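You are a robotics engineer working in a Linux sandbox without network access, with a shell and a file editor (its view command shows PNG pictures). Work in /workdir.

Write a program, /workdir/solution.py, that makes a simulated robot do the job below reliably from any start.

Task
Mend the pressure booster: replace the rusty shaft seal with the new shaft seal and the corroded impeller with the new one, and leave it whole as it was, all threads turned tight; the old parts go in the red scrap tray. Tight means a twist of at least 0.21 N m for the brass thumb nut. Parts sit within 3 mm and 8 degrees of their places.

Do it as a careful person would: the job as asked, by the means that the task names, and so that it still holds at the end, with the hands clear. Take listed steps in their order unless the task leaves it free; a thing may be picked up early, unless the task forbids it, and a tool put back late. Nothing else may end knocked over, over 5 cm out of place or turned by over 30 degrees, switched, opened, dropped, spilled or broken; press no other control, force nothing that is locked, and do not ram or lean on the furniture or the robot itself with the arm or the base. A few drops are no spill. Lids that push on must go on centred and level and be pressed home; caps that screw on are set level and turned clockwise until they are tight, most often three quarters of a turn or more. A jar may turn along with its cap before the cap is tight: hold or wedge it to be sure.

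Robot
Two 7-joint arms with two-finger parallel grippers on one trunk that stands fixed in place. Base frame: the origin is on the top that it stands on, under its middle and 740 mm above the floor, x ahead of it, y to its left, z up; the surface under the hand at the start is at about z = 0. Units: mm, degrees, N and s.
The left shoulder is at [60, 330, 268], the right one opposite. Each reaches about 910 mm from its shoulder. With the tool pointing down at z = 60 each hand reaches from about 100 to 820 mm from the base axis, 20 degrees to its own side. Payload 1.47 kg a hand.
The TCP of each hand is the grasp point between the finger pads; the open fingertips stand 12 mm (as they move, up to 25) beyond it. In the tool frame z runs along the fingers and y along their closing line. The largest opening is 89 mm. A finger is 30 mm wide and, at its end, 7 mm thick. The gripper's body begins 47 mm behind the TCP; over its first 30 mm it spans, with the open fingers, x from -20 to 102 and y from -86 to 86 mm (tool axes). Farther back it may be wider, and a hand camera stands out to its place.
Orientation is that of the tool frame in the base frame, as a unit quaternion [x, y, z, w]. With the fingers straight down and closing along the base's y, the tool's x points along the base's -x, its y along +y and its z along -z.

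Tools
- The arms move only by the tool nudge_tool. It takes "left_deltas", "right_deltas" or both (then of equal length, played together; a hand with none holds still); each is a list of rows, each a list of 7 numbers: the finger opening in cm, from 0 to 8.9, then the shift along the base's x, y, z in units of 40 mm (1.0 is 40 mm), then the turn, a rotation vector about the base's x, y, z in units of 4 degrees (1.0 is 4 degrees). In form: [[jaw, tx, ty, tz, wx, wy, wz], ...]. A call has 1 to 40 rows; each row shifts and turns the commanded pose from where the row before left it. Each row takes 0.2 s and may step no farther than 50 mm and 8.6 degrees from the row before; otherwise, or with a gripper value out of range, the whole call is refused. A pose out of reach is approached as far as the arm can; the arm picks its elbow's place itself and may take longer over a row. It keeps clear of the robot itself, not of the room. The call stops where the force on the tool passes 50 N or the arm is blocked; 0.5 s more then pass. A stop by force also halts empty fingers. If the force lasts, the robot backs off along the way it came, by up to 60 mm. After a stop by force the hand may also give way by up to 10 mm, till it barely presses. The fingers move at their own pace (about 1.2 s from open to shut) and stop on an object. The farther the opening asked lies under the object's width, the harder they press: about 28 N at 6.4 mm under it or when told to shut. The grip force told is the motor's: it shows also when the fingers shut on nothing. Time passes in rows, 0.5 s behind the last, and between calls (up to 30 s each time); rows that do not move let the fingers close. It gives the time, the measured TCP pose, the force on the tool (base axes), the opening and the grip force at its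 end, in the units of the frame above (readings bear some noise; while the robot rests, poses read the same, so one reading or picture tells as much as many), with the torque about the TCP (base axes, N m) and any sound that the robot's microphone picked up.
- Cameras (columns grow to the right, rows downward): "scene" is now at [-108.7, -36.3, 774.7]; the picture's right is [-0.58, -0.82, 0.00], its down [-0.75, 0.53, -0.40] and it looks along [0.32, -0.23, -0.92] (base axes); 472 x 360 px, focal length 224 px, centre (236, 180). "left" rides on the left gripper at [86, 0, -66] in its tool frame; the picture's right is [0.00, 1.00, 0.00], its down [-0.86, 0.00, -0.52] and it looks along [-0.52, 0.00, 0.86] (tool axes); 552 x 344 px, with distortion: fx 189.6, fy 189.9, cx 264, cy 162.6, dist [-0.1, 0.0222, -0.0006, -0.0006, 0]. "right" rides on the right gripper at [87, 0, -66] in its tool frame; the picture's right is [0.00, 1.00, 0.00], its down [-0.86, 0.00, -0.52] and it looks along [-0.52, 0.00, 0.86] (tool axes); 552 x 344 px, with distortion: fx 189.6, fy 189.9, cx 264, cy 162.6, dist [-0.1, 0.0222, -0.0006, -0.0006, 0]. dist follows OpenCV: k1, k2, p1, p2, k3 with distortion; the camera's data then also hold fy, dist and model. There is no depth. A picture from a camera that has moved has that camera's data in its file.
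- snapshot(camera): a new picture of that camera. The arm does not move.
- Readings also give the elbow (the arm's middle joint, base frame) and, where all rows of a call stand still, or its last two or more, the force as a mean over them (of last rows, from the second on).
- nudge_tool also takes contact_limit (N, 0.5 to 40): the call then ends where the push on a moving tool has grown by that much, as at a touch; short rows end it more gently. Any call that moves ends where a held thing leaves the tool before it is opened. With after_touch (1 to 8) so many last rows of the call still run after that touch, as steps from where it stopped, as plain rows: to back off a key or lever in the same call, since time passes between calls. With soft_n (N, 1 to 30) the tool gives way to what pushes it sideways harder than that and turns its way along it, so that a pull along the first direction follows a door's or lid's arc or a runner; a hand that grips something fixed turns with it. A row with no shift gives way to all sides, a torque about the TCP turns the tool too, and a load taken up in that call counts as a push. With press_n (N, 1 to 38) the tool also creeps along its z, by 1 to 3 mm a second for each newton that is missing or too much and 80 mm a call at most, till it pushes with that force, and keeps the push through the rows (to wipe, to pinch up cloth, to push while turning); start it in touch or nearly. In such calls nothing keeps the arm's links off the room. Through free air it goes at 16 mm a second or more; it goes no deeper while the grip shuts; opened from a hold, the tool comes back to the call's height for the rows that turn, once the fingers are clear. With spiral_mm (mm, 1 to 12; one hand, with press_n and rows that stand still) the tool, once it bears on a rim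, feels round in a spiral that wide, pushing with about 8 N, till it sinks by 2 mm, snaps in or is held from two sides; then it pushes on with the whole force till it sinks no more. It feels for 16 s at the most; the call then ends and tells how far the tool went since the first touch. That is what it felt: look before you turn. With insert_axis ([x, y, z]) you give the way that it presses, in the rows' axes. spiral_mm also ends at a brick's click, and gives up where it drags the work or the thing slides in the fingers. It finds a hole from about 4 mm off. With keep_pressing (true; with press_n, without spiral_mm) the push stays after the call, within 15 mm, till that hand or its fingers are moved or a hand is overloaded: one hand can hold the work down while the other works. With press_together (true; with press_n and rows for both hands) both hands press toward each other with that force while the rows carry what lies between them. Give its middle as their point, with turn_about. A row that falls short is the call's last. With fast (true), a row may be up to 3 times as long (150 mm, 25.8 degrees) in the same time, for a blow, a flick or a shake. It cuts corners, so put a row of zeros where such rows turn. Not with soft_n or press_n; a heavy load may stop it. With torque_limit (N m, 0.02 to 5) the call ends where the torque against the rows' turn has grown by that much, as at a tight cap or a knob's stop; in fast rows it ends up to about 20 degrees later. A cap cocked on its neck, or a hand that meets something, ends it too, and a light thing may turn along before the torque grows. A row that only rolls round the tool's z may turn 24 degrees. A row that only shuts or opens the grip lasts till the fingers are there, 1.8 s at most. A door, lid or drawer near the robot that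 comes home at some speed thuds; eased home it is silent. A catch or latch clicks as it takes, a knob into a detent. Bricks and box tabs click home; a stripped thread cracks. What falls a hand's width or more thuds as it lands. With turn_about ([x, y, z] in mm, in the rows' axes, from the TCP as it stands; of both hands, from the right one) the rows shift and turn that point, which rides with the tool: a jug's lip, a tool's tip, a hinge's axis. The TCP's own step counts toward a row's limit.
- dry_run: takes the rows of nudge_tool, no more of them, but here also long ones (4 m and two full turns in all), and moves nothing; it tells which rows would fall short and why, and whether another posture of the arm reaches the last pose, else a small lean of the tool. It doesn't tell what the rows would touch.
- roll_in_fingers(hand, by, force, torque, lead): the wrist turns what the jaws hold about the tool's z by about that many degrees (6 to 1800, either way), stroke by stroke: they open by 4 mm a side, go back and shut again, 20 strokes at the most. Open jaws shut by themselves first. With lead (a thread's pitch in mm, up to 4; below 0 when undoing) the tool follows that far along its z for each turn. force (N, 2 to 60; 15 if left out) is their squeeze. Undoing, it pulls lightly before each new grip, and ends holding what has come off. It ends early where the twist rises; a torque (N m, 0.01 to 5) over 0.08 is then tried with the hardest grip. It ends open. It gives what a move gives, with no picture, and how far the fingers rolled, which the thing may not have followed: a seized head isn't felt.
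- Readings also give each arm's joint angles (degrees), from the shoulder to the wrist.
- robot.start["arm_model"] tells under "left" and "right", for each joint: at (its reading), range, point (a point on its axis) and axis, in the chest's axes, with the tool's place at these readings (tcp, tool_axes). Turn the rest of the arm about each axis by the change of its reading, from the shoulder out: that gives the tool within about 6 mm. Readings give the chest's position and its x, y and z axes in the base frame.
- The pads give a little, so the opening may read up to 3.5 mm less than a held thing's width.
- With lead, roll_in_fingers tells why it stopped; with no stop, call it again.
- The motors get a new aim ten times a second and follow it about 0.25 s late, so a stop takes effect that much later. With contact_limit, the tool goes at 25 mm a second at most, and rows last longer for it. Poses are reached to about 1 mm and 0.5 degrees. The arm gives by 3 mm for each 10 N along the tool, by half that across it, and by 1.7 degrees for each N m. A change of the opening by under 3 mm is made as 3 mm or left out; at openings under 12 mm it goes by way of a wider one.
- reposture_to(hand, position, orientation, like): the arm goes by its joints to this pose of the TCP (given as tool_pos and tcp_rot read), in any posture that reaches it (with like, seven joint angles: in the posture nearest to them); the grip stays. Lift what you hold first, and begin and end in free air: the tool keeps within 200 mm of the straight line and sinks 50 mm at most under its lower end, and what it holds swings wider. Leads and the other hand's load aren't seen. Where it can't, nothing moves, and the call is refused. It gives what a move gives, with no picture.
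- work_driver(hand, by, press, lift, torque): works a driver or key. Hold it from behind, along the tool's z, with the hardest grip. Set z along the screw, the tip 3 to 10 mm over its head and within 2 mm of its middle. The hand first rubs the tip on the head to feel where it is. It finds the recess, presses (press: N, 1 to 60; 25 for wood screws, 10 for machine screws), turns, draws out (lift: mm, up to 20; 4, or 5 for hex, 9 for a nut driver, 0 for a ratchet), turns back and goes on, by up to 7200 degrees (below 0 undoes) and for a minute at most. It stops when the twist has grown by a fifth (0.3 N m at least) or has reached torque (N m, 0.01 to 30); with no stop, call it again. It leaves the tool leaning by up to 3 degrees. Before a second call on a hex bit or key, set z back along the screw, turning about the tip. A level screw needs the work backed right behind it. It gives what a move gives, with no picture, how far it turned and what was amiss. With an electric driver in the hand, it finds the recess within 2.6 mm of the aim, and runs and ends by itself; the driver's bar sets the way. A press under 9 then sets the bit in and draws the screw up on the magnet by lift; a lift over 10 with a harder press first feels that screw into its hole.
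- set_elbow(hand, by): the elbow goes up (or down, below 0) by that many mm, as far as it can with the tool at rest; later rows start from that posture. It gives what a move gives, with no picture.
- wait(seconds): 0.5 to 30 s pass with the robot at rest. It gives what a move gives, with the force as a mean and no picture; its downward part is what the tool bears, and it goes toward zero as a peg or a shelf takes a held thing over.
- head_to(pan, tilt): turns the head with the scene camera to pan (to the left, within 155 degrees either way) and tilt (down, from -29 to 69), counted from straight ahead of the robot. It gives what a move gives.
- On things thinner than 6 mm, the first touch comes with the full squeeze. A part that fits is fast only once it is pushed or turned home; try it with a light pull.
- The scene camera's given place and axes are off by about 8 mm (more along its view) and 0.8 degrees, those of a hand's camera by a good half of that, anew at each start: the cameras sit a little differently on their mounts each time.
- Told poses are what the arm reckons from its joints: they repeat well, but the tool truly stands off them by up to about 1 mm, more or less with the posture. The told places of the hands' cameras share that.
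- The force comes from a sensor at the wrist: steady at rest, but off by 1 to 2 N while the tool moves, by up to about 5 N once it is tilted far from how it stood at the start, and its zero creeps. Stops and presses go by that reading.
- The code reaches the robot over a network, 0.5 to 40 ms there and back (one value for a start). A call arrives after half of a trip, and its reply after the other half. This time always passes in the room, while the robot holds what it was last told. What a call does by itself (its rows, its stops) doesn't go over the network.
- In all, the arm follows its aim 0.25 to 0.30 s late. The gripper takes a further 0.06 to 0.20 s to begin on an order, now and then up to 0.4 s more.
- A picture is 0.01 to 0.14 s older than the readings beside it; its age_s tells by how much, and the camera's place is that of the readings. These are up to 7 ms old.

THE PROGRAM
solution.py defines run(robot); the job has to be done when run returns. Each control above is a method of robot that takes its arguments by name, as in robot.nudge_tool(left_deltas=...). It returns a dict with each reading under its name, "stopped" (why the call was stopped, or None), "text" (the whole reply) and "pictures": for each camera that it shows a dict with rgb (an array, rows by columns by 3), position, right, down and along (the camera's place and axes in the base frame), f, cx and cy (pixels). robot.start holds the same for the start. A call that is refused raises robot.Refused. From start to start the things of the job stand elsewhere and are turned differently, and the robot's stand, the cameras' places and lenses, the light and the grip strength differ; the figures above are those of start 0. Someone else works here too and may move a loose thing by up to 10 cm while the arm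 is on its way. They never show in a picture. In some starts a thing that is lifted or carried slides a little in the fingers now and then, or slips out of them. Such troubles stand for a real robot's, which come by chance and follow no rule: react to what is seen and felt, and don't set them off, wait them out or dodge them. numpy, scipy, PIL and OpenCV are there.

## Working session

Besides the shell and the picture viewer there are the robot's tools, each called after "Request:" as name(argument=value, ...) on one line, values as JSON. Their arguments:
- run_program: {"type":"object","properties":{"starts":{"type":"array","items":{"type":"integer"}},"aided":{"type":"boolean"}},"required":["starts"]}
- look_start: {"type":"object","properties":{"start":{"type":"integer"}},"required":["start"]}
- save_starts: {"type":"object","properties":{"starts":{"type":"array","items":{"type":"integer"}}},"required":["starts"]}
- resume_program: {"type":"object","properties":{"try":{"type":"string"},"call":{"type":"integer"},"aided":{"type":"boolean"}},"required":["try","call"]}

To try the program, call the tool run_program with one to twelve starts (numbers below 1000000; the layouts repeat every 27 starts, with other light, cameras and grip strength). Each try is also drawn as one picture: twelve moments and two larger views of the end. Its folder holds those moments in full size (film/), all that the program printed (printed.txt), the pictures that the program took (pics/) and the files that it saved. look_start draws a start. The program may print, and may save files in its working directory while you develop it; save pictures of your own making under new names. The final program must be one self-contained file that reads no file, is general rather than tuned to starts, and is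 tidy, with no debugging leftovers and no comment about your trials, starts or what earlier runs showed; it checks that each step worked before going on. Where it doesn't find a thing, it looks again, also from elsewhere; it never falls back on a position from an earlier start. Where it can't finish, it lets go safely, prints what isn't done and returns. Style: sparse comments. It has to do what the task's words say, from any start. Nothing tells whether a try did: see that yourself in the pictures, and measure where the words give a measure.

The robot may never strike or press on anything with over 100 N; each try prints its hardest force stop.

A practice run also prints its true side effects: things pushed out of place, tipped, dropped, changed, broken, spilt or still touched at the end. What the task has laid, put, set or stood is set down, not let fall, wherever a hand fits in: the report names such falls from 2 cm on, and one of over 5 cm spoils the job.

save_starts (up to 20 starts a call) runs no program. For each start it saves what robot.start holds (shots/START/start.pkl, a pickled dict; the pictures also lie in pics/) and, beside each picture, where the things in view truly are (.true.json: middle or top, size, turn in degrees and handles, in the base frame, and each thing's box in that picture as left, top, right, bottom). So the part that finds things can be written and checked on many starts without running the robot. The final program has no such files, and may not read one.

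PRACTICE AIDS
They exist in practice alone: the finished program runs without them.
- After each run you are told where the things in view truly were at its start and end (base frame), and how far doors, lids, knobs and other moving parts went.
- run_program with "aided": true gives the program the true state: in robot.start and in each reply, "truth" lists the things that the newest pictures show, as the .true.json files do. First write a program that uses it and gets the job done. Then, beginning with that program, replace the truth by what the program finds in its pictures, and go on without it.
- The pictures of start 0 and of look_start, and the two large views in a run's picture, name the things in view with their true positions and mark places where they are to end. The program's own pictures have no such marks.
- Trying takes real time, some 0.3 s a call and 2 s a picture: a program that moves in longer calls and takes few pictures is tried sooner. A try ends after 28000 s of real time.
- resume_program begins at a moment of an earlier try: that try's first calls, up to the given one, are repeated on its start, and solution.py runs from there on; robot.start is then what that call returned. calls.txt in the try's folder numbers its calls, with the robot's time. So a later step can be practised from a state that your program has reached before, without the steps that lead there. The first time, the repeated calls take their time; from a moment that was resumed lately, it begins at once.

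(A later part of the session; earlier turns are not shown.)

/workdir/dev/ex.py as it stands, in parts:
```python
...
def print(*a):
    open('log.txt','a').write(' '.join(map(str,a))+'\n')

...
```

View /workdir/runs/047_start58041/film.png

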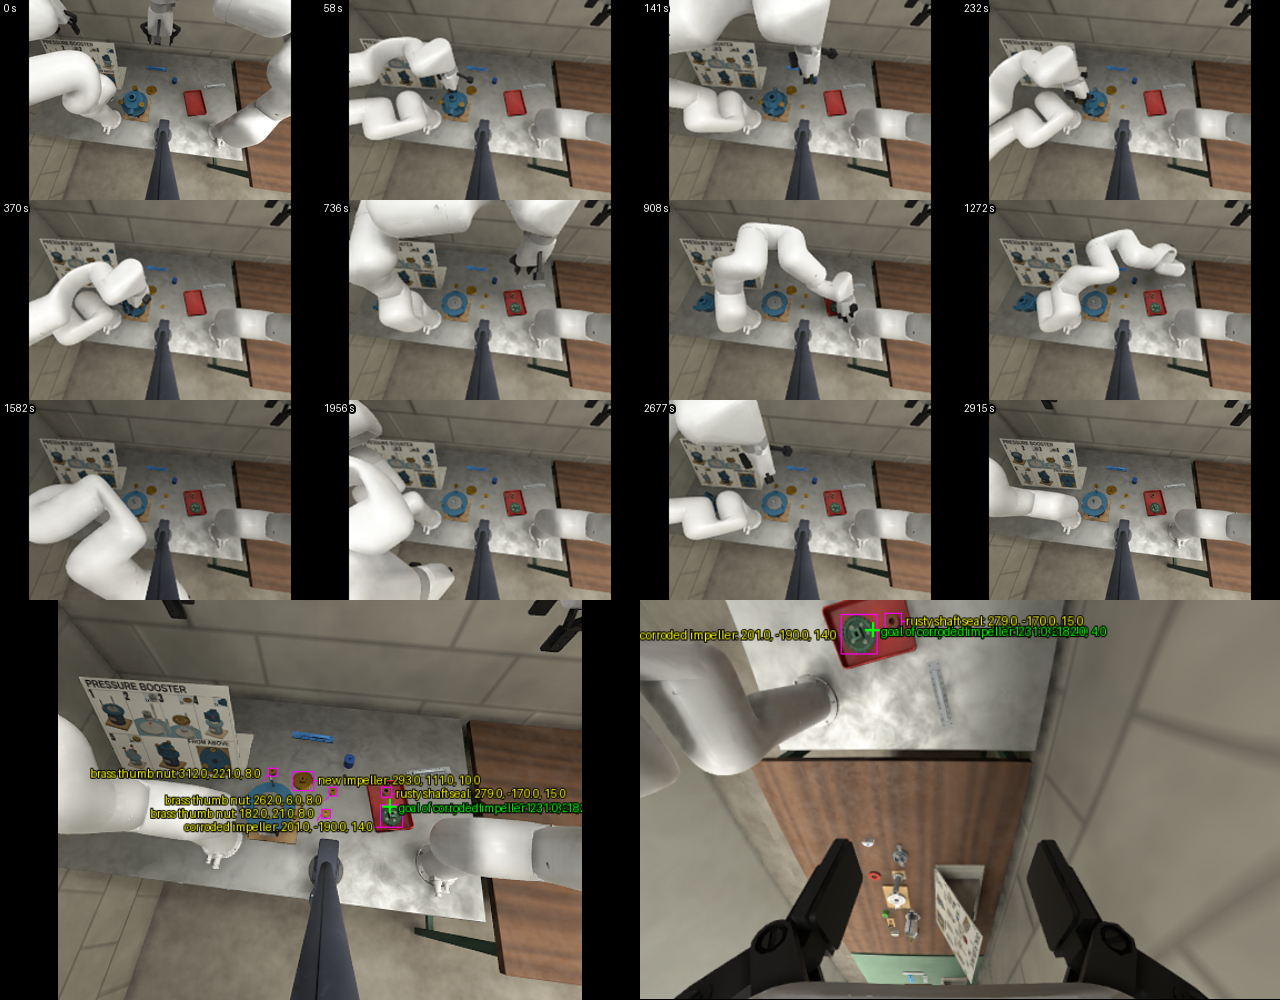

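```bash
cd /workdir; cat src/a_head.py src/f_driver.py src/h_job.py
```

```text
"""Mends the pressure booster: strips it, scraps the old impeller and seal, fits the new ones and closes it again."""
import re
from collections import namedtuple
from contextlib import suppress
from itertools import chain

import cv2
import numpy as np
from scipy import ndimage
from scipy.optimize import least_squares
from scipy.spatial import cKDTree
from scipy.spatial.transform import Rotation

UP = np.array([0.0, 0.0, 1.0])


class Failed(Exception):
    """A step did not work."""


class Lost(Failed):
    """A part is not where it should be."""

    def __init__(self, message, part):
        super().__init__(message)
        part.lost = True


class Slipped(Lost):
    """A part has fallen out of the fingers."""


def wrap(angle, period=360):
    return (angle + period / 2) % period - period / 2


def direction(angle):
    a = np.radians(angle)
    return np.stack([np.cos(a), np.sin(a)], -1)


def bearing(v):
    return np.degrees(np.arctan2(v[..., 1], v[..., 0]))


def length(v):
    return np.linalg.norm(v, axis=-1)


def turned(xy, angle):
    c, s = np.moveaxis(direction(angle), -1, 0)
    return np.stack([c * xy[..., 0] - s * xy[..., 1], s * xy[..., 0] + c * xy[..., 1]], -1)


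def at_height(xy, z):
    return np.concatenate([xy[..., :2], np.broadcast_to(z, xy.shape[:-1])[..., None]], -1)


def grid(*axes):
    return np.stack(np.meshgrid(*axes, indexing='ij'), -1).astype(float)


def placed(points, pose):
    """`points` of a thing that stands at each pose (x, y, z, turn)."""
    pose = np.expand_dims(pose, tuple(range(-points.ndim, -1)))
    return at_height(turned(points, pose[..., 3]) + pose[..., :2], points[..., 2] + pose[..., 2])


# ---- Moving one arm ----

class Arm:
    def __init__(self, robot, hand):
        self.robot, self.hand, self.reply = robot, hand, robot.start
        self.opening = float(self['finger_gap'])
        self.mount, self.shortfalls = np.zeros(6), 0
        self.room = self.held = None

    def __getitem__(self, reading):
        return np.array(self.reply[f'{self.hand}_{reading}'], float)

    @property
    def pose(self):
        x, y, z = Rotation.from_quat(self['tcp_rot']).as_matrix().T
        return Pose(self['tool_pos'] + PINCH * z, bearing(x), *np.degrees([np.arcsin(-x[2]), np.arctan2(-y[2], -z[2])]))

    @property
    def travel_z(self):
        return self.held.kind.carried_at if self.held else TRAVEL_Z

    @property
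    def is_gripping(self):
        return self['finger_gap'] > max(self.opening + 1.7, 10)

    def rows(self, way, step, turn):
        """Rows along a list of poses and finger openings, each with the index of the one it leads to."""
        tcp, rot, opening, rows = self['tool_pos'], Rotation.from_quat(self['tcp_rot']), self.opening, []
        for index, stop in enumerate(way):
            if not isinstance(stop, Pose):
                opening = stop
                rows.append((index, [opening / 10, 0, 0, 0, 0, 0, 0]))
                continue
            shift, spin = stop.tcp - tcp, (stop.rot * rot.inv()).as_rotvec(degrees=True)
            n = int(max(length(shift) / step, length(spin) / turn)) + 1
            rows += [(index, [opening / 10, *(shift / n / 40).tolist(), *(spin / n / 4).tolist()])] * n
            tcp, rot = stop.tcp, stop.rot
        return rows

    def move(self, *way, step=30, turn=8, **limits):
        """Goes through poses and finger openings; tells whether one of the given limits ended it."""
        while way:
            indices, rows = zip(*self.rows(way, step, turn))
            self.reply = self.robot.nudge_tool(**{self.hand + '_deltas': list(rows[:40])}, **limits)
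            self.check_hold()
            stopped, done = self.reply['stopped'], min(40, len(rows))
            self.opening = 10 * rows[done - 1][0]
            if stopped and 'left the tool' in stopped:  # nothing is held: the fingers came off what they touched
                done = int(re.search(r'\d+', stopped).group()) - 1
            elif stopped and limits.keys() - {'fast'}:
                return True
            elif stopped:
                raise Failed('the arm was stopped on its way')
            elif 'out of reach' in self.reply['text']:
                self.shortfalls += 1
                raise Failed('the arm fell short')
            way = way[indices[done]:] if done < len(rows) else ()
        return False

    def check_hold(self):
        part = self.held
        if part and not self.is_gripping:
            self.held, part.pose = None, np.r_[self.pose.point[:2], 0, 0]
            raise Slipped(f'the {part.name} slipped out of the fingers', part)

    def can_go(self, *way):
        rows = [row for _, row in self.rows(way, 60, 25)]
        return 'would fall short' not in self.robot.dry_run(**{self.hand + '_deltas': rows})['text']

    def settle(self, pose, **how):
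        self.move(pose, **how)
        if length(self.pose.point - pose.point) > 0.7:
            self.move(pose)

    def descend(self, pose):
        """Goes slowly to a pose; backs off from whatever it meets, and shuns that pose from then on."""
        start = self.pose
        if self.move(pose, step=10, contact_limit=10):
            self.room.shunned.append(pose)
            self.move(start)
            raise Failed('the hand met something on its way down')

    def touch(self, pose, force=3):
        return self.move(pose, step=1.5, contact_limit=force)

    def press(self, force, **how):
        self.move(*[self.opening] * 3, press_n=force, insert_axis=[0, 0, -1], **how)

    def drag(self, shift, force):
        self.move(self.pose.shifted(shift), step=1.5, press_n=force, insert_axis=[0, 0, -1])

    def rise(self, lift=0, **limits):
        clear = self.pose.raised(lift)
        way = [clear] * bool(lift) + [clear.backed_to(self.travel_z)] * bool(clear.point[2] < self.travel_z - 10)
        if self.move(*way, **limits):
            raise Failed('the hand met something on its way up')

    def swing_to(self, pose):
        try:
            self.reply = self.robot.reposture_to(hand=self.hand, position=pose.tcp.tolist(),
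                                                 orientation=pose.rot.as_quat().tolist(),
                                                 like=postures(self.hand, pose)[0][0].tolist())
        except self.robot.Refused:
            return False
        self.check_hold()
        if self.reply['stopped']:
            raise Failed('the arm was stopped on its way')
        return True

    def travel(self, pose):
        """Swings to a pose, with the hand drawn in if something is in the way."""
        end = postures(self.hand, pose)[0][0]
        if self.room and not self.room.swing_is_free(self['joint angles'], end, self.held):
            for outward in -SIDE[self.hand] * np.array([self['joint angles'][0], end[0]]):
                self.swing_to(Pose(at_height(foot(self.hand) + 195 * direction(outward), TRAVEL_Z), outward))
        return self.swing_to(pose)

    def hover(self, pose, lift=0):
        """Goes high over a pose; tells whether the way down to it is open."""
        self.rise()
        return self.travel(pose.raised(lift).backed_to(self.travel_z)) and self.can_go(pose.raised(lift), pose)

    def park(self):
        self.rise()
        self.travel(Pose(at_height(foot(self.hand) + [330, 0], 480), -90 * SIDE[self.hand]))

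    def look(self):
        return View(self.robot.snapshot(camera=self.hand)['pictures'][self.hand], self.mount)


# ---- The job ----

TIPPING = np.array([18, -2, -22, -42, -62])  # the hand's leans while it tips a part over
TIGHT = 0.21  # N m


def arc(middle, start, end):
    """Poses from one turn to another about a stud, along its thread."""
    turns = np.linspace(start, end, int(abs(end - start) / (15 if middle.lean else 23)) + 2)[1:]
    return [Pose(middle.point + PITCH * turn / 360 * UP, middle.heading + turn, middle.lean) for turn in turns]


class Job:
    def __init__(self, robot):
        self.bench, self.mishaps = Bench(robot), (Failed, robot.Refused)

    @property
    def arm(self):
        return self.bench.arm

    def costs(self, part, pose, turns, leans):
        holds = grid(turns, leans)
        grasps = part.grasp(pose, *holds.reshape(-1, 2).T)
        others = self.bench.obstacles(part, pose)
        return self.arm.room.awkwardness(grasps, part.opening, others, lift_from(pose)).reshape(holds.shape[:2])

    def approach(self, part, goals, period, leans, limit=np.inf):
        """Hovers over the part in a hold that also suits one of the goals, where it may be turned by `period`."""
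        grips = part.grips
        if period:
            there = [self.costs(part, goal, grips + by, leans) for goal in goals for by in range(0, 360, period)]
        else:
            there = [self.costs(part, goal, TURNS[::2], leans).min(0) for goal in goals]
        here = self.costs(part, part.pose, grips, leans) + part.on_side * np.abs(wrap(grips, 90))[:, None]
        cost = np.where(here < limit, here + np.min(there, 0), np.inf)
        for _ in range(6):
            if np.isinf(cost.min()):
                break
            i, j = np.unravel_index(cost.argmin(), cost.shape)
            part.hold = grips[i], leans[j]
            if self.arm.hover(part.grasp(part.pose, *part.hold), lift_from(part.pose)):
                return True
            cost[np.abs(wrap(grips - grips[i])) <= 10, j] = np.inf
        return False

    def pick(self, part, goals, period=0, leans=LEANS, limit=np.inf):
        """Takes the part up; tells whether there is a hold that suits the goals."""
        arm, bench = self.arm, self.bench
        for _ in range(5):
            arm.rise()
            arm.move(part.opening)
            if not goals or not self.approach(part, goals, period, leans, limit):
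                return False
            planned, lift = part.grasp(part.pose, *part.hold), lift_from(part.pose)
            arm.descend(planned.raised(lift).backed_to(planned.point[2] + max(55, lift)))
            if not (part.is_at(bench.pump) or part.lying or bench.see(part, [arm.look()], part.pose, 130)):
                raise Lost(f'the {part.name} is not where it was', part)
            turn = min(part.grips, key=lambda grip: abs(wrap(part.pose[3] + grip - planned.heading)))
            grasp = part.grasp(part.pose, turn, planned.lean)
            if length(grasp.point - planned.point) > 8 or abs(wrap(grasp.heading - planned.heading)) > 12:
                continue
            part.hold = turn, planned.lean
            arm.settle(grasp.backed_to(part.pose[2] + part.kind.height + 15))
            if arm.move(grasp, step=4, contact_limit=5) and arm.pose.point[2] > grasp.point[2] + 3:
                raise Lost(f'the fingers met something at the {part.name}', part)
            self.grip(part)
            arm.move(arm.pose.raised(lift or 8), step=4)
            arm.rise()
            return True
        raise Lost(f'the {part.name} is not where it was', part)

    def grip(self, part):
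        arm, width = self.arm, part.kind.width
        if part.lying:  # the fingers square it up
            part.hold = 90 * round(part.hold[0] / 90) * part.on_side, part.hold[1]
            width = part.kind.height if part.hold[0] % 180 else width
        squeeze = 8 if part.kind is SEALS and part.on_pump else 4.5  # a seal sits tight on its shaft
        arm.move(width - squeeze, width - squeeze)
        if not arm.is_gripping or arm['finger_gap'] > part.kind.width + 5:
            raise Lost(f'the fingers did not get the {part.name}', part)
        arm.held = part

    def release(self, part, pose):
        self.arm.held, part.pose = None, pose
        self.arm.move(part.opening)

    def fetch(self, part, goals, period=0, leans=LEANS):
        """Like pick, by way of a free spot where no easy hold suits both places."""
        if not self.pick(part, goals, period, leans, limit=42):
            self.put_aside(part)
            if not self.pick(part, goals, period, leans):
                raise Failed(f'there is no room for the hand with the {part.name}')

    def draw_out(self, part):
        """Drags a part out of a tight place under the shut fingertips, if they can get at it."""
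        arm, others, ways = self.arm, self.bench.obstacles(part, part.pose), self.bench.ways_out(part)
        angles = grid(TURNS[::2], (-50, -35, -20, 0, 20, 35), (-50, -25, 0, 25, 50)).reshape(-1, 3).T
        corners = at_height(np.sign(angles[1:].T) * [15, 5], 6)
        top = part.pose[:3] + (part.kind.width if part.on_side else part.kind.height) * UP
        poses = Pose(top - attitude(*angles).apply(corners), *angles)
        room = arm.room.clearance(poses, 0, others)
        i, j = grid(np.argsort(-room)[:80], range(len(ways))).reshape(-1, 2).astype(int).T
        poses = poses.take(i)
        room = np.minimum(room[i], arm.room.clearance(poses.shifted(ways[j]), 0, others))
        cost = np.where(room > 5, np.hypot(poses.lean, poses.cant) / 10 + j - 2 * np.minimum(room, 15), np.inf)
        arm.move(0)
        for _ in range(8):
            start, way = poses.take(cost.argmin()), ways[j[cost.argmin()]]
            if np.isfinite(cost.min()) and arm.hover(start) and arm.can_go(start, start.shifted(way)):
                arm.descend(start.backed_to(start.point[2] + 20))
                if arm.touch(start) or arm.touch(start.raised(-8)):
                    part.lost = True
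                    arm.drag(way, 4)
                return self.bench.seek(part)
            cost[poses.is_like(start)] = np.inf

    def take_up(self, part):
        """Takes the part in a hold that suits the free spots, and gives these."""
        places = self.bench.free_spots(part)
        if not self.pick(part, places):
            raise Lost(f'there is no room for the hand at the {part.name}', part)
        return places

    def put_aside(self, part):
        self.set_down(part, self.take_up(part))

    def carry(self, part, goals, period=0):
        """Hovers over the handiest goal; gives the part's pose and the hand's pose there."""
        turn, lean = part.hold
        turns = np.arange(0, 360, period or 10)
        cost = np.array([self.costs(part, goal, turn + turns, [lean])[:, 0] + 2 * i for i, goal in enumerate(goals)])
        for _ in range(10):
            if not np.isfinite(cost).any():
                break
            i, j = np.unravel_index(cost.argmin(), cost.shape)
            pose = goals[i] + [0, 0, 0, turns[j]]
            if self.arm.hover(part.grasp(pose, turn, lean), lift_from(pose)):
                return pose, part.grasp(pose, turn, lean)
            cost[i] += np.where(np.abs(wrap(turns - turns[j])) <= 10, np.inf, 15)
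        raise Failed(f'there is no room to put the {part.name}')

    def in_hand(self, part, view):
        """The pose that the held part should have and the one that it has."""
        hand, shape = self.arm.pose, part.shapes[-1]
        nominal = np.r_[hand.point - part.grasp(np.zeros(4), *part.hold).point, hand.heading - part.hold[0]]
        turns = np.arange(-12, 13) if part.kind is CASINGS else [0]
< truncated lines 345-352 >
        nominal, pose = self.in_hand(part, self.arm.look())
        return nominal[2] - pose[2], (pose[3] - nominal[3]) * (part.kind is CASINGS)

    def holds_inverted(self, part):
        view = self.arm.look()
        return part.kind.is_inverted(view, self.in_hand(part, view)[1])

    def set_down(self, part, places, period=0):
        arm = self.arm
        pose, grasp = self.carry(part, places, period)
        sunk, lift = max(0, self.slide(part)[0]), lift_from(pose)
        arm.move(grasp.raised(lift).backed_to(grasp.point[2] + sunk + 45))
        met = arm.move(grasp.raised(sunk + max(lift, 8)), grasp.raised(sunk + 8), step=5, contact_limit=5)
        if not (met or arm.touch(grasp.raised(-12))) or arm.pose.point[2] > grasp.point[2] + sunk + 12:
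            self.bench.bare[length(self.bench.cells - pose[:3]) < 20] = False
            raise Failed(f'the {part.name} did not come down on its place')
        self.release(part, pose)
        arm.rise(lift)

    def tipping_place(self, part):
        """A free spot for the held part, turned the way along which the hand has room to lean right over."""
        arm, others, choices = self.arm, self.bench.loose(part), []
        for spot in self.bench.free_spots(part, 150, 35):
            headings = bearing(spot[:2] - foot(arm.hand)) + np.arange(-135, 136, 15)
            turns, leans = grid(headings, TIPPING).reshape(-1, 2).T
            lifted = reaching(spot[:3], turns, TIPPING[0]).raised(8)
            gaps = arm.room.turning_room(lifted, turns, leans, part.opening, others)
            choices += zip(gaps.reshape(len(headings), -1).min(1), spot + np.outer(headings, [0, 0, 0, 1]))
        choices.sort(key=lambda choice: length((choice[1] - part.pose)[:2]) / 100 - min(choice[0], 16))
        for place in (place for gap, place in choices if gap > 7):
            grasp = reaching(place[:3], place[3], TIPPING[0])
            over = grasp.raised(8)._replace(lean=TIPPING[-1])
            gaps = [arm.room.clearance(pose, part.opening, others) for pose in (grasp, part.grasp(place, *part.hold))]
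            if min(gaps) > 7 and arm.hover(grasp) and arm.can_go(grasp.raised(20), over.raised(20), over):
                return place
        raise Failed(f'there is no room to stand the {part.name} up')

    def tip_over(self, part):
        """Rolls an inverted nut or seal onto its side, or a lying part onto its underside."""
        arm, heading, kind = self.arm, part.pose[3], part.kind
        height = 13 if part.on_side else kind.height - (2 if part.lying else 10)
        tip = at_height(part.pose[:2] + 3 * direction(heading), np.clip(height - 10, 0, 3))
        grasp = reaching(tip, heading, TIPPING[0], kind.width)
        arm.descend(grasp.raised(30))
        arm.touch(grasp)
        part.hold = 0, TIPPING[0]
        self.grip(part)
        over = Pose(at_height(part.pose, kind.radius - 6), heading, TIPPING[-1])
        over = over.shifted((over.rot * grasp.rot.inv()).apply(arm.pose.point - at_height(part.pose, height)))
        arm.move(arm.pose.raised(kind.radius + 6), over.raised(25), turn=4)
        arm.touch(over)
        if kind is CAPSIZED_IMPELLERS:  # its rim stays on the bench, so it swings on between the fingers
            arm.drag(at_height(-21 * direction(heading), 0), 10)
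        self.release(part, part.pose)
        part.lying = not part.lying
        arm.move(over.raised(45), grasp.raised(kind.radius + 26))

    def fetch_upright(self, part, goal, period, leans):
        """Like fetch; a part that has fallen over is first stood up."""
        for _ in range(4):
            if part.lying:
                self.take_up(part)
            else:
                self.fetch(part, [goal], period, leans)
                if not (part.strayed and part.kind.is_inverted and self.holds_inverted(part)):
                    return
            self.set_down(part, [self.tipping_place(part)], 360)
            if self.arm.hover(reaching(part.pose[:3], part.pose[3], TIPPING[0])):
                for _ in range(1 if part.lying else 2):
                    self.tip_over(part)
        raise Lost(f'the {part.name} does not stand the right way up', part)

    def insert(self, part, grasp, depth, force):
        """Lowers the held part over its shaft or studs, whose tips are `depth` over where it is to rest."""
        arm = self.arm
        for harder in (1, 1.25, 1.5):
            arm.move(grasp.raised(depth + 30))
            sunk, twisted = self.slide(part)
            aim = grasp._replace(heading=grasp.heading - twisted)
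            arm.settle(aim.raised(depth + max(sunk, 0) + 8), step=10)
            arm.touch(aim._replace(point=at_height(arm.pose.point, aim.point[2] + min(sunk, 0) - 6)))
            if arm.pose.point[2] > aim.point[2] + 2:
                arm.move(0)
                arm.press(harder * force, spiral_mm=4)
            if arm.pose.point[2] < aim.point[2] + max(sunk, 0) + 4:
                return
            arm.move(aim.raised(depth + 8), step=5)
        raise Failed(f'the {part.name} did not go on')

    def press_home(self, part, force=0, lean=0):
        """Feels with the fingertips whether the part's top is as low as it belongs, and presses it down if not."""
        arm, top = self.arm, part.pose[:3] + part.kind.height * UP
        over = reaching(top - at_height(5 * np.sign(lean) * direction(arm.pose.heading), 0), arm.pose.heading, lean)
        arm.move(arm.pose.raised(top[2] + 22 - arm.pose.point[2]))
        arm.move(over.raised(14), 14)
        arm.touch(over.raised(-4))
        if force and arm.pose.point[2] > over.point[2] + 1.3:
            arm.move(*[arm.opening] * 12, press_n=force)
        proud = arm.pose.point[2] - over.point[2]
        arm.rise(20)
        if abs(proud) > 2.8:
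            raise Lost(f'the top of the {part.name} is {proud:.0f} mm off its height', part)

    def scrap(self, part):
        bench = self.bench
        if not bench.is_scrapped(part):
            self.fetch(part, bench.tray_spots(part))
            self.carry(part, bench.tray_spots(part))
            bench.find_tray()
            self.set_down(part, bench.tray_spots(part))
            bench.find_tray()
            if not bench.is_scrapped(part):
                raise Lost(f'the {part.name} is not in the scrap tray', part)

    def fit(self, part, seat, tip, force):
        period = part.shapes[-1].period
        self.fetch_upright(part, seat, period, (0, 10))
        pose, grasp = self.carry(part, [seat], period)
        self.insert(part, grasp, tip - seat[2], force)
        self.release(part, pose)
        self.press_home(part, 1.4 * force)

    def strokes(self, nut, stud):
        """Ways to turn a nut, the best first: the hand's pose in mid stroke and the stroke's angle."""
        headings = bearing(stud[:2] - foot(self.arm.hand)) + np.arange(-135, 136, 5)
        pipe = drum(self.bench.pump[:2], 8, 170, CASING_SEAT + CASINGS.height)
        ways = []
        for lean in LEANS[:4]:
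            room = self.arm.room.clearance(nut.grasp(stud, headings, np.full(len(headings), lean)), 36, [pipe], 25)
            for free in ndimage.find_objects(ndimage.label(room > 7)[0]):
                ways.append((nut.grasp(stud, headings[free].mean(), lean), np.ptp(headings[free])))
        ways = sorted((way for way in ways if way[1] >= 45), key=lambda way: 3 * way[0].lean - way[1])
        if not ways:
            raise Failed('there is no room to turn a nut')
        return ways

    def reach_stud(self, ways):
        """Hovers over a stud and gives the widest stroke there that the arm can make."""
        arm = self.arm

        def farthest(middle, turn):
            turns, spare = np.arange(turn, 0, -5 * np.sign(turn)), (5 + 10 * arm.shortfalls) * np.sign(turn)
            for short in turns[arm.room.turning_room(middle, middle.heading + turns, middle.lean, 36) > 6]:
                if arm.can_go(middle.raised(30), middle, *arc(middle, 0, short + spare)):
                    return short
            return 0
        for middle, angle in ways:
            if arm.hover(middle, 30):
                ends = farthest(middle, -angle / 2), farthest(middle, angle / 2)
                if np.ptp(ends) >= 45:
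                    return middle._replace(heading=middle.heading + np.mean(ends)), np.ptp(ends)
        raise Failed('there is no room to turn a nut')

    def swivel(self, middle, to, *then):
        self.arm.move(*arc(middle, wrap(self.arm.pose.heading - middle.heading), to), *then, turn=24, fast=True)

    def stroke(self, middle, angle):
        """Turns back, grips, turns by `angle` along the thread and lets go."""
        self.swivel(middle, -angle / 2, 18, *arc(middle, -angle / 2, angle / 2), 18, 36)

    def feel_nut(self, middle, angle):
        """How far off its supposed place a nut is: each grip draws the hand onto its middle."""
        across, off = [], []
        for turn in np.array([1, -1]) * min(45, angle / 2):
            self.swivel(middle, turn, 0, 0)
            across.append(direction(self.arm.pose.heading + 90))
            off.append(across[-1] @ (self.arm.pose.point - middle.point)[:2])
            self.arm.move(36)
        return np.linalg.lstsq(np.vstack([across, 0.3 * np.eye(2)]), off + [0, 0], rcond=None)[0]

    def unscrew(self, nut, stud):
        arm = self.arm
        arm.move(36)
        middle, angle = self.reach_stud(self.strokes(nut, stud))
        arm.settle(middle.raised(30))
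        arm.move(middle, step=8)
        off = self.feel_nut(middle, angle)
        self.bench.correct(stud, off)
        middle, done = middle.shifted(at_height(off, 0)), 0
        for needed in 360 * THREAD / PITCH + np.array([90, 450, 1200, 2400]):
            while done < needed:
                here = middle.raised(min(THREAD, PITCH * (done + angle / 2) / 360))
                self.stroke(here, angle)
                done += angle
            self.swivel(here, 0)
            self.grip(nut)
            if not arm.touch(arm.pose.raised(14), 9):
                nut.hold = here.heading, here.lean
                arm.rise(16)
                return self.set_down(nut, self.bench.free_spots(nut))
            self.release(nut, stud)
        raise Failed('a nut does not come off')

    def take_off(self, part):
        studs = [stud for stud in self.bench.studs if part.kind is NUTS and part.is_at(stud)]
        if studs:
            self.unscrew(part, *studs)
        elif part.on_pump or self.bench.in_tray(part.pose):
            self.put_aside(part)

    def tighten(self, middle, angle):
        """A slow stroke with the hardest grip; tells whether the nut held against enough twist."""
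        arm, twist, zero = self.arm, 0, self.arm['torque'][2]
        self.swivel(middle, angle / 2, 0, 0)
        if arm.move(*arc(middle, angle / 2, -angle / 2), turn=4, torque_limit=0.12):
            for _ in range(20):
                if twist > 1.45 * TIGHT or wrap(arm.pose.heading - middle.heading) < -angle / 2:
                    break
                arm.move(Pose(arm.pose.point, arm.pose.heading - 2.5, middle.lean), 0, 0)
                twist = max(twist, arm['torque'][2] - zero)
        arm.move(36)
        return twist > 1.2 * TIGHT

    def screw_on(self, nut, stud):
        arm, ways = self.arm, self.strokes(nut, stud)[:1]
        self.take_off(nut)
        self.fetch_upright(nut, stud, 0, [ways[0][0].lean])
        middle, angle = self.reach_stud(ways)
        self.insert(nut, middle.raised(THREAD), STUD_TOP - NUT_SEAT - THREAD, 5)
        self.release(nut, stud)
        arm.move(36)
        left = 360 * THREAD / PITCH
        while left > 65:
            by = min(angle, left - 45)
            self.stroke(middle.raised(PITCH * (left - by / 2) / 360), -by)
            left -= by
        if not any(self.tighten(middle, angle) for _ in range(int(1500 / angle))):
            raise Failed('a nut does not get tight')
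        self.swivel(middle, 0)
        self.press_home(nut, lean=middle.lean)

    def let_go(self):
        """Sets down whatever is held and lifts the hand clear."""
        arm = self.arm
        at_pump = CASING_SEAT < arm.pose.point[2] < 230
        if arm.held:
            arm.rise(60 * at_pump, contact_limit=30)
            self.set_down(arm.held, self.bench.free_spots(arm.held))
        else:
            arm.move(np.clip(arm['finger_gap'] + 8 * arm.is_gripping, 36, 89))
            arm.rise(20 * at_pump, contact_limit=20)

    def recover(self, stuck):
        self.let_go()
        for part in self.bench.parts:
            if part.lost or part.propped:
                self.bench.seek(part)
                if stuck and not part.on_pump:
                    self.draw_out(part)
                if part.propped:  # it comes to lie flat, either way up
                    self.put_aside(part)
                    self.bench.seek(part)

    def attempt(self, name, step, *arguments):
        troubles, repeats = [], 0
        while len(troubles) < 16 and repeats < 4:
            try:
                if troubles and self.arm:
                    self.recover(stuck=repeats > 0)
                step(*arguments)
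                return True
            except self.mishaps as failure:
                print(f'While {name}: {failure}.')
                repeats = 0 if isinstance(failure, Slipped) else troubles.count(str(failure))
                troubles.append(str(failure))
        return False

    def give_up(self):
        arm = self.arm
        with suppress(*self.mishaps):
            self.let_go()
        with suppress(*self.mishaps):
            if arm.held:
                arm.move(arm.pose.raised(-TRAVEL_Z), step=5, contact_limit=3)
                self.release(arm.held, arm.held.pose)
            self.let_go()
            arm.park()

    def steps(self):
        bench = self.bench
        yield 'looking round', bench.survey
        for nut in bench.nuts:
            yield 'taking the nuts off', self.take_off, nut
        yield 'taking the casing off', self.take_off, bench.casing
        yield 'scrapping the corroded impeller', self.scrap, bench.old_impeller
        yield 'scrapping the rusty seal', self.scrap, bench.old_seal
        yield 'fitting the new seal', self.fit, bench.new_seal, bench.seat(SEAL_SEAT), SHAFT_TOP, 25
        yield 'fitting the new impeller', self.fit, bench.new_impeller, bench.seat(IMPELLER_SEAT), SHAFT_TOP, 10
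        yield 'putting the casing back', self.fit, bench.casing, bench.seat(CASING_SEAT), STUD_TOP, 8
        for nut, stud in zip(bench.nuts, bench.studs):
            yield 'screwing the nuts on', self.screw_on, nut, stud
        yield 'clearing the hand away', self.arm.park


def run(robot):
    job = Job(robot)
    for name, *step in job.steps():
        if not job.attempt(name, *step):
            if job.arm:
                job.give_up()
            print(f'Not done: {name} and all that follows it.')
            return
    print('The pressure booster is mended.')
```

```bash
cd /workdir; sed -n 255,345p runs/047_start58041/calls.txt | cut -c1-170; ls runs/047_start58041/pics/*.png | sed 's/.*\///' | sort -n | tr '\n' ' '
```

```text
255 598.5 s nudge_tool
256 601.6 s reposture_to
257 601.6 s snapshot
258 603.9 s reposture_to
259 603.9 s snapshot
260 606.4 s reposture_to
261 606.4 s snapshot
262 608.8 s reposture_to
263 608.8 s snapshot
264 616.3 s reposture_to
265 616.3 s dry_run
266 623.8 s nudge_tool
267 623.8 s snapshot
268 625.6 s nudge_tool
269 628.6 s reposture_to
270 628.6 s dry_run
271 636.2 s nudge_tool
272 636.2 s snapshot
273 637.9 s nudge_tool
274 641.0 s reposture_to
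275 641.1 s dry_run
276 648.6 s nudge_tool
277 648.6 s snapshot
278 651.2 s nudge_tool
279 653.6 s reposture_to
280 653.6 s dry_run
281 656.1 s reposture_to
282 657.0 s reposture_to
283 659.8 s reposture_to
284 659.8 s dry_run
285 662.7 s reposture_to
286 663.8 s reposture_to
287 666.5 s reposture_to
288 666.5 s dry_run
289 679.8 s nudge_tool
290 679.8 s snapshot
291 682.5 s nudge_tool
292 686.8 s reposture_to
293 686.8 s dry_run
294 695.5 s nudge_tool
295 695.5 s snapshot
296 697.6 s nudge_tool
297 701.5 s reposture_to
298 701.5 s dry_run
299 703.9 s reposture_to
300 704.7 s reposture_to
301 707.5 s reposture_to
302 707.5 s dry_run
303 719.0 s nudge_tool
304 719.0 s snapshot
305 722.0 s nudge_tool
306 722.9 s nudge_tool
307 725.0 s nudge_tool
308 728.0 s reposture_to
309 729.2 s reposture_to
310 731.4 s reposture_to
311 731.4 s snapshot
312 735.7 s reposture_to
313 735.7 s snapshot
314 739.2 s reposture_to
315 739.2 s snapshot
316 741.1 s reposture_to
317 741.1 s snapshot
318 743.4 s reposture_to
319 743.4 s snapshot
320 745.0 s reposture_to
321 745.0 s snapshot
322 750.9 s reposture_to
323 756.5 s reposture_to
324 758.7 s reposture_to
325 758.7 s dry_run
326 772.1 s nudge_tool
327 772.1 s snapshot
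328 775.0 s nudge_tool
329 780.0 s reposture_to
330 780.0 s dry_run
331 791.3 s nudge_tool
332 791.3 s snapshot
333 793.7 s nudge_tool
334 797.1 s reposture_to
335 798.0 s reposture_to
336 800.2 s reposture_to
337 800.2 s dry_run
338 808.7 s nudge_tool
339 808.7 s snapshot
340 811.5 s nudge_tool
341 813.7 s reposture_to
342 815.9 s reposture_to
343 817.8 s reposture_to
344 817.8 s snapshot
345 819.9 s reposture_to
000_left.png 000_right.png 000_scene.png 006_left.png 008_left.png 011_left.png 013_left.png 016_left.png 018_left.png 021_left.png 023_left.png 025_left.png 028_left.png 069_left.png 137_left.png 174_left.png 196_left.png 214_left.png 217_left.png 223_left.png 236_left.png 239_left.png 246_left.png 255_left.png 265_left.png 276_left.png 286_left.png 301_left.png 303_left.png 305_left.png 307_left.png 312_left.png 317_left.png 322_left.png 336_left.png 342_left.png 351_left.png 358_left.png 361_left.png 363_left.png 365_left.png 367_left.png 369_left.png 375_left.png 381_left.png 388_left.png 394_left.png 396_left.png 400_left.png 402_left.png 404_left.png 409_left.png 422_left.png 428_left.png 433_left.png 440_left.png 448_left.png 455_left.png 460_left.png 468_left.png 474_left.png 476_left.png 478_left.png 480_left.png 482_left.png 484_left.png 488_left.png 490_left.png 494_left.png 497_left.png 499_left.png 505_left.png 513_left.png 520_left.png 535_left.png 537_left.png 539_left.png 541_left.png 543_left.png 545_left.png 551_left.png 559_left.png 566_left.png 569_left.png 571_left.png 575_left.png 577_left.png 579_left.png 586_left.png 591_left.png 598_left.png 605_left.png 619_left.png 624_left.png 630_left.png 632_left.png 634_left.png 636_left.png 638_left.png 640_left.png 644_left.png 647_left.png 651_left.png 653_left.png 655_left.png 661_left.png 666_left.png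 674_left.png 681_left.png 688_left.png 695_left.png 709_left.png 711_left.png 713_left.png 715_left.png 717_left.png 719_left.png 723_left.png 730_left.png 737_left.png 745_left.png 752_left.png 757_left.png 762_left.png 764_left.png 768_left.png 770_left.png 772_left.png 779_left.png 786_left.png 793_left.png 800_left.png 805_left.png 813_left.png 820_left.png 837_left.png 839_left.png 842_left.png 844_left.png 846_left.png 848_left.png 852_left.png 859_left.png 866_left.png 869_left.png 871_left.png 875_left.png 877_left.png 879_left.png 886_left.png 891_left.png 898_left.png 903_left.png 910_left.png 915_left.png 923_left.png 930_left.png 937_left.png 943_left.png 945_left.png 947_left.png 949_left.png 951_left.png 953_left.png 959_left.png 966_left.png 974_left.png 977_left.png 979_left.png 983_left.png 985_left.png 987_left.png 993_left.png 998_left.png 1005_left.png 1010_left.png 1018_left.png 1023_left.png 1030_left.png 1037_left.png 1044_left.png 1050_left.png 1052_left.png 1054_left.png 1056_left.png 1058_left.png 1060_left.png 1065_left.png 1067_left.png 1071_left.png 1073_left.png 1075_left.png 1081_left.png 1086_left.png 1093_left.png 1098_left.png 1103_left.png 1109_left.png 1116_left.png 1129_left.png 1134_left.png 
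```

```bash
cd /workdir; sed -n 165,256p runs/047_start58041/calls.txt | tr '\n' ';'; echo; cat dev/show.py; for n in 174 196 214 217 223 236 239 246 255 265 276 286 301; do python3 -c "
import json,sys
d=json.load(open('runs/047_start58041/pics/%03d_left.json'%$n))
print($n,{k:d[k] for k in d if k in('position','t','age_s')})"; done
```

```text
165 435.2 s reposture_to;166 435.2 s dry_run;167 441.4 s nudge_tool;168 442.3 s nudge_tool;169 443.8 s nudge_tool;170 445.8 s nudge_tool;171 449.3 s nudge_tool;172 450.0 s nudge_tool;173 452.7 s reposture_to;174 452.7 s dry_run;175 452.7 s snapshot;176 453.8 s reposture_to;177 453.8 s dry_run;178 453.8 s snapshot;179 455.7 s nudge_tool;180 457.9 s nudge_tool;181 460.0 s nudge_tool;182 460.9 s nudge_tool;183 463.6 s nudge_tool;184 463.6 s snapshot;185 464.9 s nudge_tool;186 467.9 s reposture_to;187 467.9 s dry_run;188 474.2 s nudge_tool;189 475.2 s nudge_tool;190 477.1 s nudge_tool;191 479.1 s nudge_tool;192 483.6 s nudge_tool;193 484.4 s nudge_tool;194 487.5 s reposture_to;195 487.5 s dry_run;196 487.5 s snapshot;197 488.7 s reposture_to;198 488.7 s dry_run;199 488.7 s snapshot;200 491.2 s nudge_tool;201 493.3 s nudge_tool;202 495.3 s nudge_tool;203 496.5 s nudge_tool;204 499.6 s nudge_tool;205 499.6 s snapshot;206 500.4 s nudge_tool;207 501.5 s nudge_tool;208 505.4 s reposture_to;209 508.2 s reposture_to;210 509.6 s reposture_to;211 509.6 s dry_run;212 522.7 s nudge_tool;213 522.7 s snapshot;214 523.8 s nudge_tool;215 525.5 s nudge_tool;216 527.1 s nudge_tool;217 528.2 s nudge_tool;218 530.3 s nudge_tool;219 532.6 s reposture_to;220 535.2 s reposture_to;221 537.9 s reposture_to;222 537.9 s dry_run;223 537.9 s snapshot;224 540.6 s nudge_tool;225 543.1 s nudge_tool;226 545.2 s nudge_tool;227 546.3 s nudge_tool;228 549.4 s nudge_tool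;229 550.1 s nudge_tool;230 551.8 s reposture_to;231 551.8 s dry_run;232 563.6 s nudge_tool;233 563.6 s snapshot;234 564.4 s nudge_tool;235 565.1 s nudge_tool;236 567.0 s nudge_tool;237 568.9 s nudge_tool;238 570.0 s nudge_tool;239 572.1 s nudge_tool;240 573.9 s reposture_to;241 573.9 s dry_run;242 574.8 s nudge_tool;243 574.8 s snapshot;244 576.1 s nudge_tool;245 578.2 s nudge_tool;246 579.5 s nudge_tool;247 585.9 s nudge_tool;248 587.0 s nudge_tool;249 588.1 s nudge_tool;250 589.6 s nudge_tool;251 590.5 s nudge_tool;252 593.4 s nudge_tool;253 596.3 s nudge_tool;254 597.2 s nudge_tool;255 598.5 s nudge_tool;256 601.6 s reposture_to;
import sys; sys.path.insert(0,'/workdir/dev')
from data import *
ims=[]
for a in sys.argv[1:]:
    r,ns=a.split(':'); S=snaps(r)
    for n in ns.split(','):
        s=min(S,key=lambda s:abs(s['n']-int(n))); ims.append(label(cv2.imread(s['file']),f"{r} {s['n']} {s['where'][-30:]}"))
tile(ims,2,'/workdir/v/a.png')
174 {'position': [314.4, -63.2, 324.3], 'age_s': 0.035}
196 {'position': [143.6, 710.0, 366.4], 'age_s': 0.04}
214 {'position': [236.4, -265.1, 320.4], 'age_s': 0.037}
217 {'position': [230.5, -270.6, 319.5], 'age_s': 0.042}
223 {'position': [230.3, -273.0, 434.3], 'age_s': 0.042}
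236 {'position': [363.6, -155.9, 315.5], 'age_s': 0.051}
239 {'position': [363.5, -153.7, 315.2], 'age_s': 0.034}
246 {'position': [361.0, -155.2, 435.5], 'age_s': 0.022}
255 {'position': [264.1, 487.3, 110.8], 'age_s': 0.022}
265 {'position': [358.7, -85.0, 270.2], 'age_s': 0.047}
276 {'position': [178.1, -130.3, 149.9], 'age_s': 0.044}
286 {'position': [190.8, 107.2, 281.9], 'age_s': 0.023}
301 {'position': [81.2, 180.3, 434.5], 'age_s': 0.029}
```

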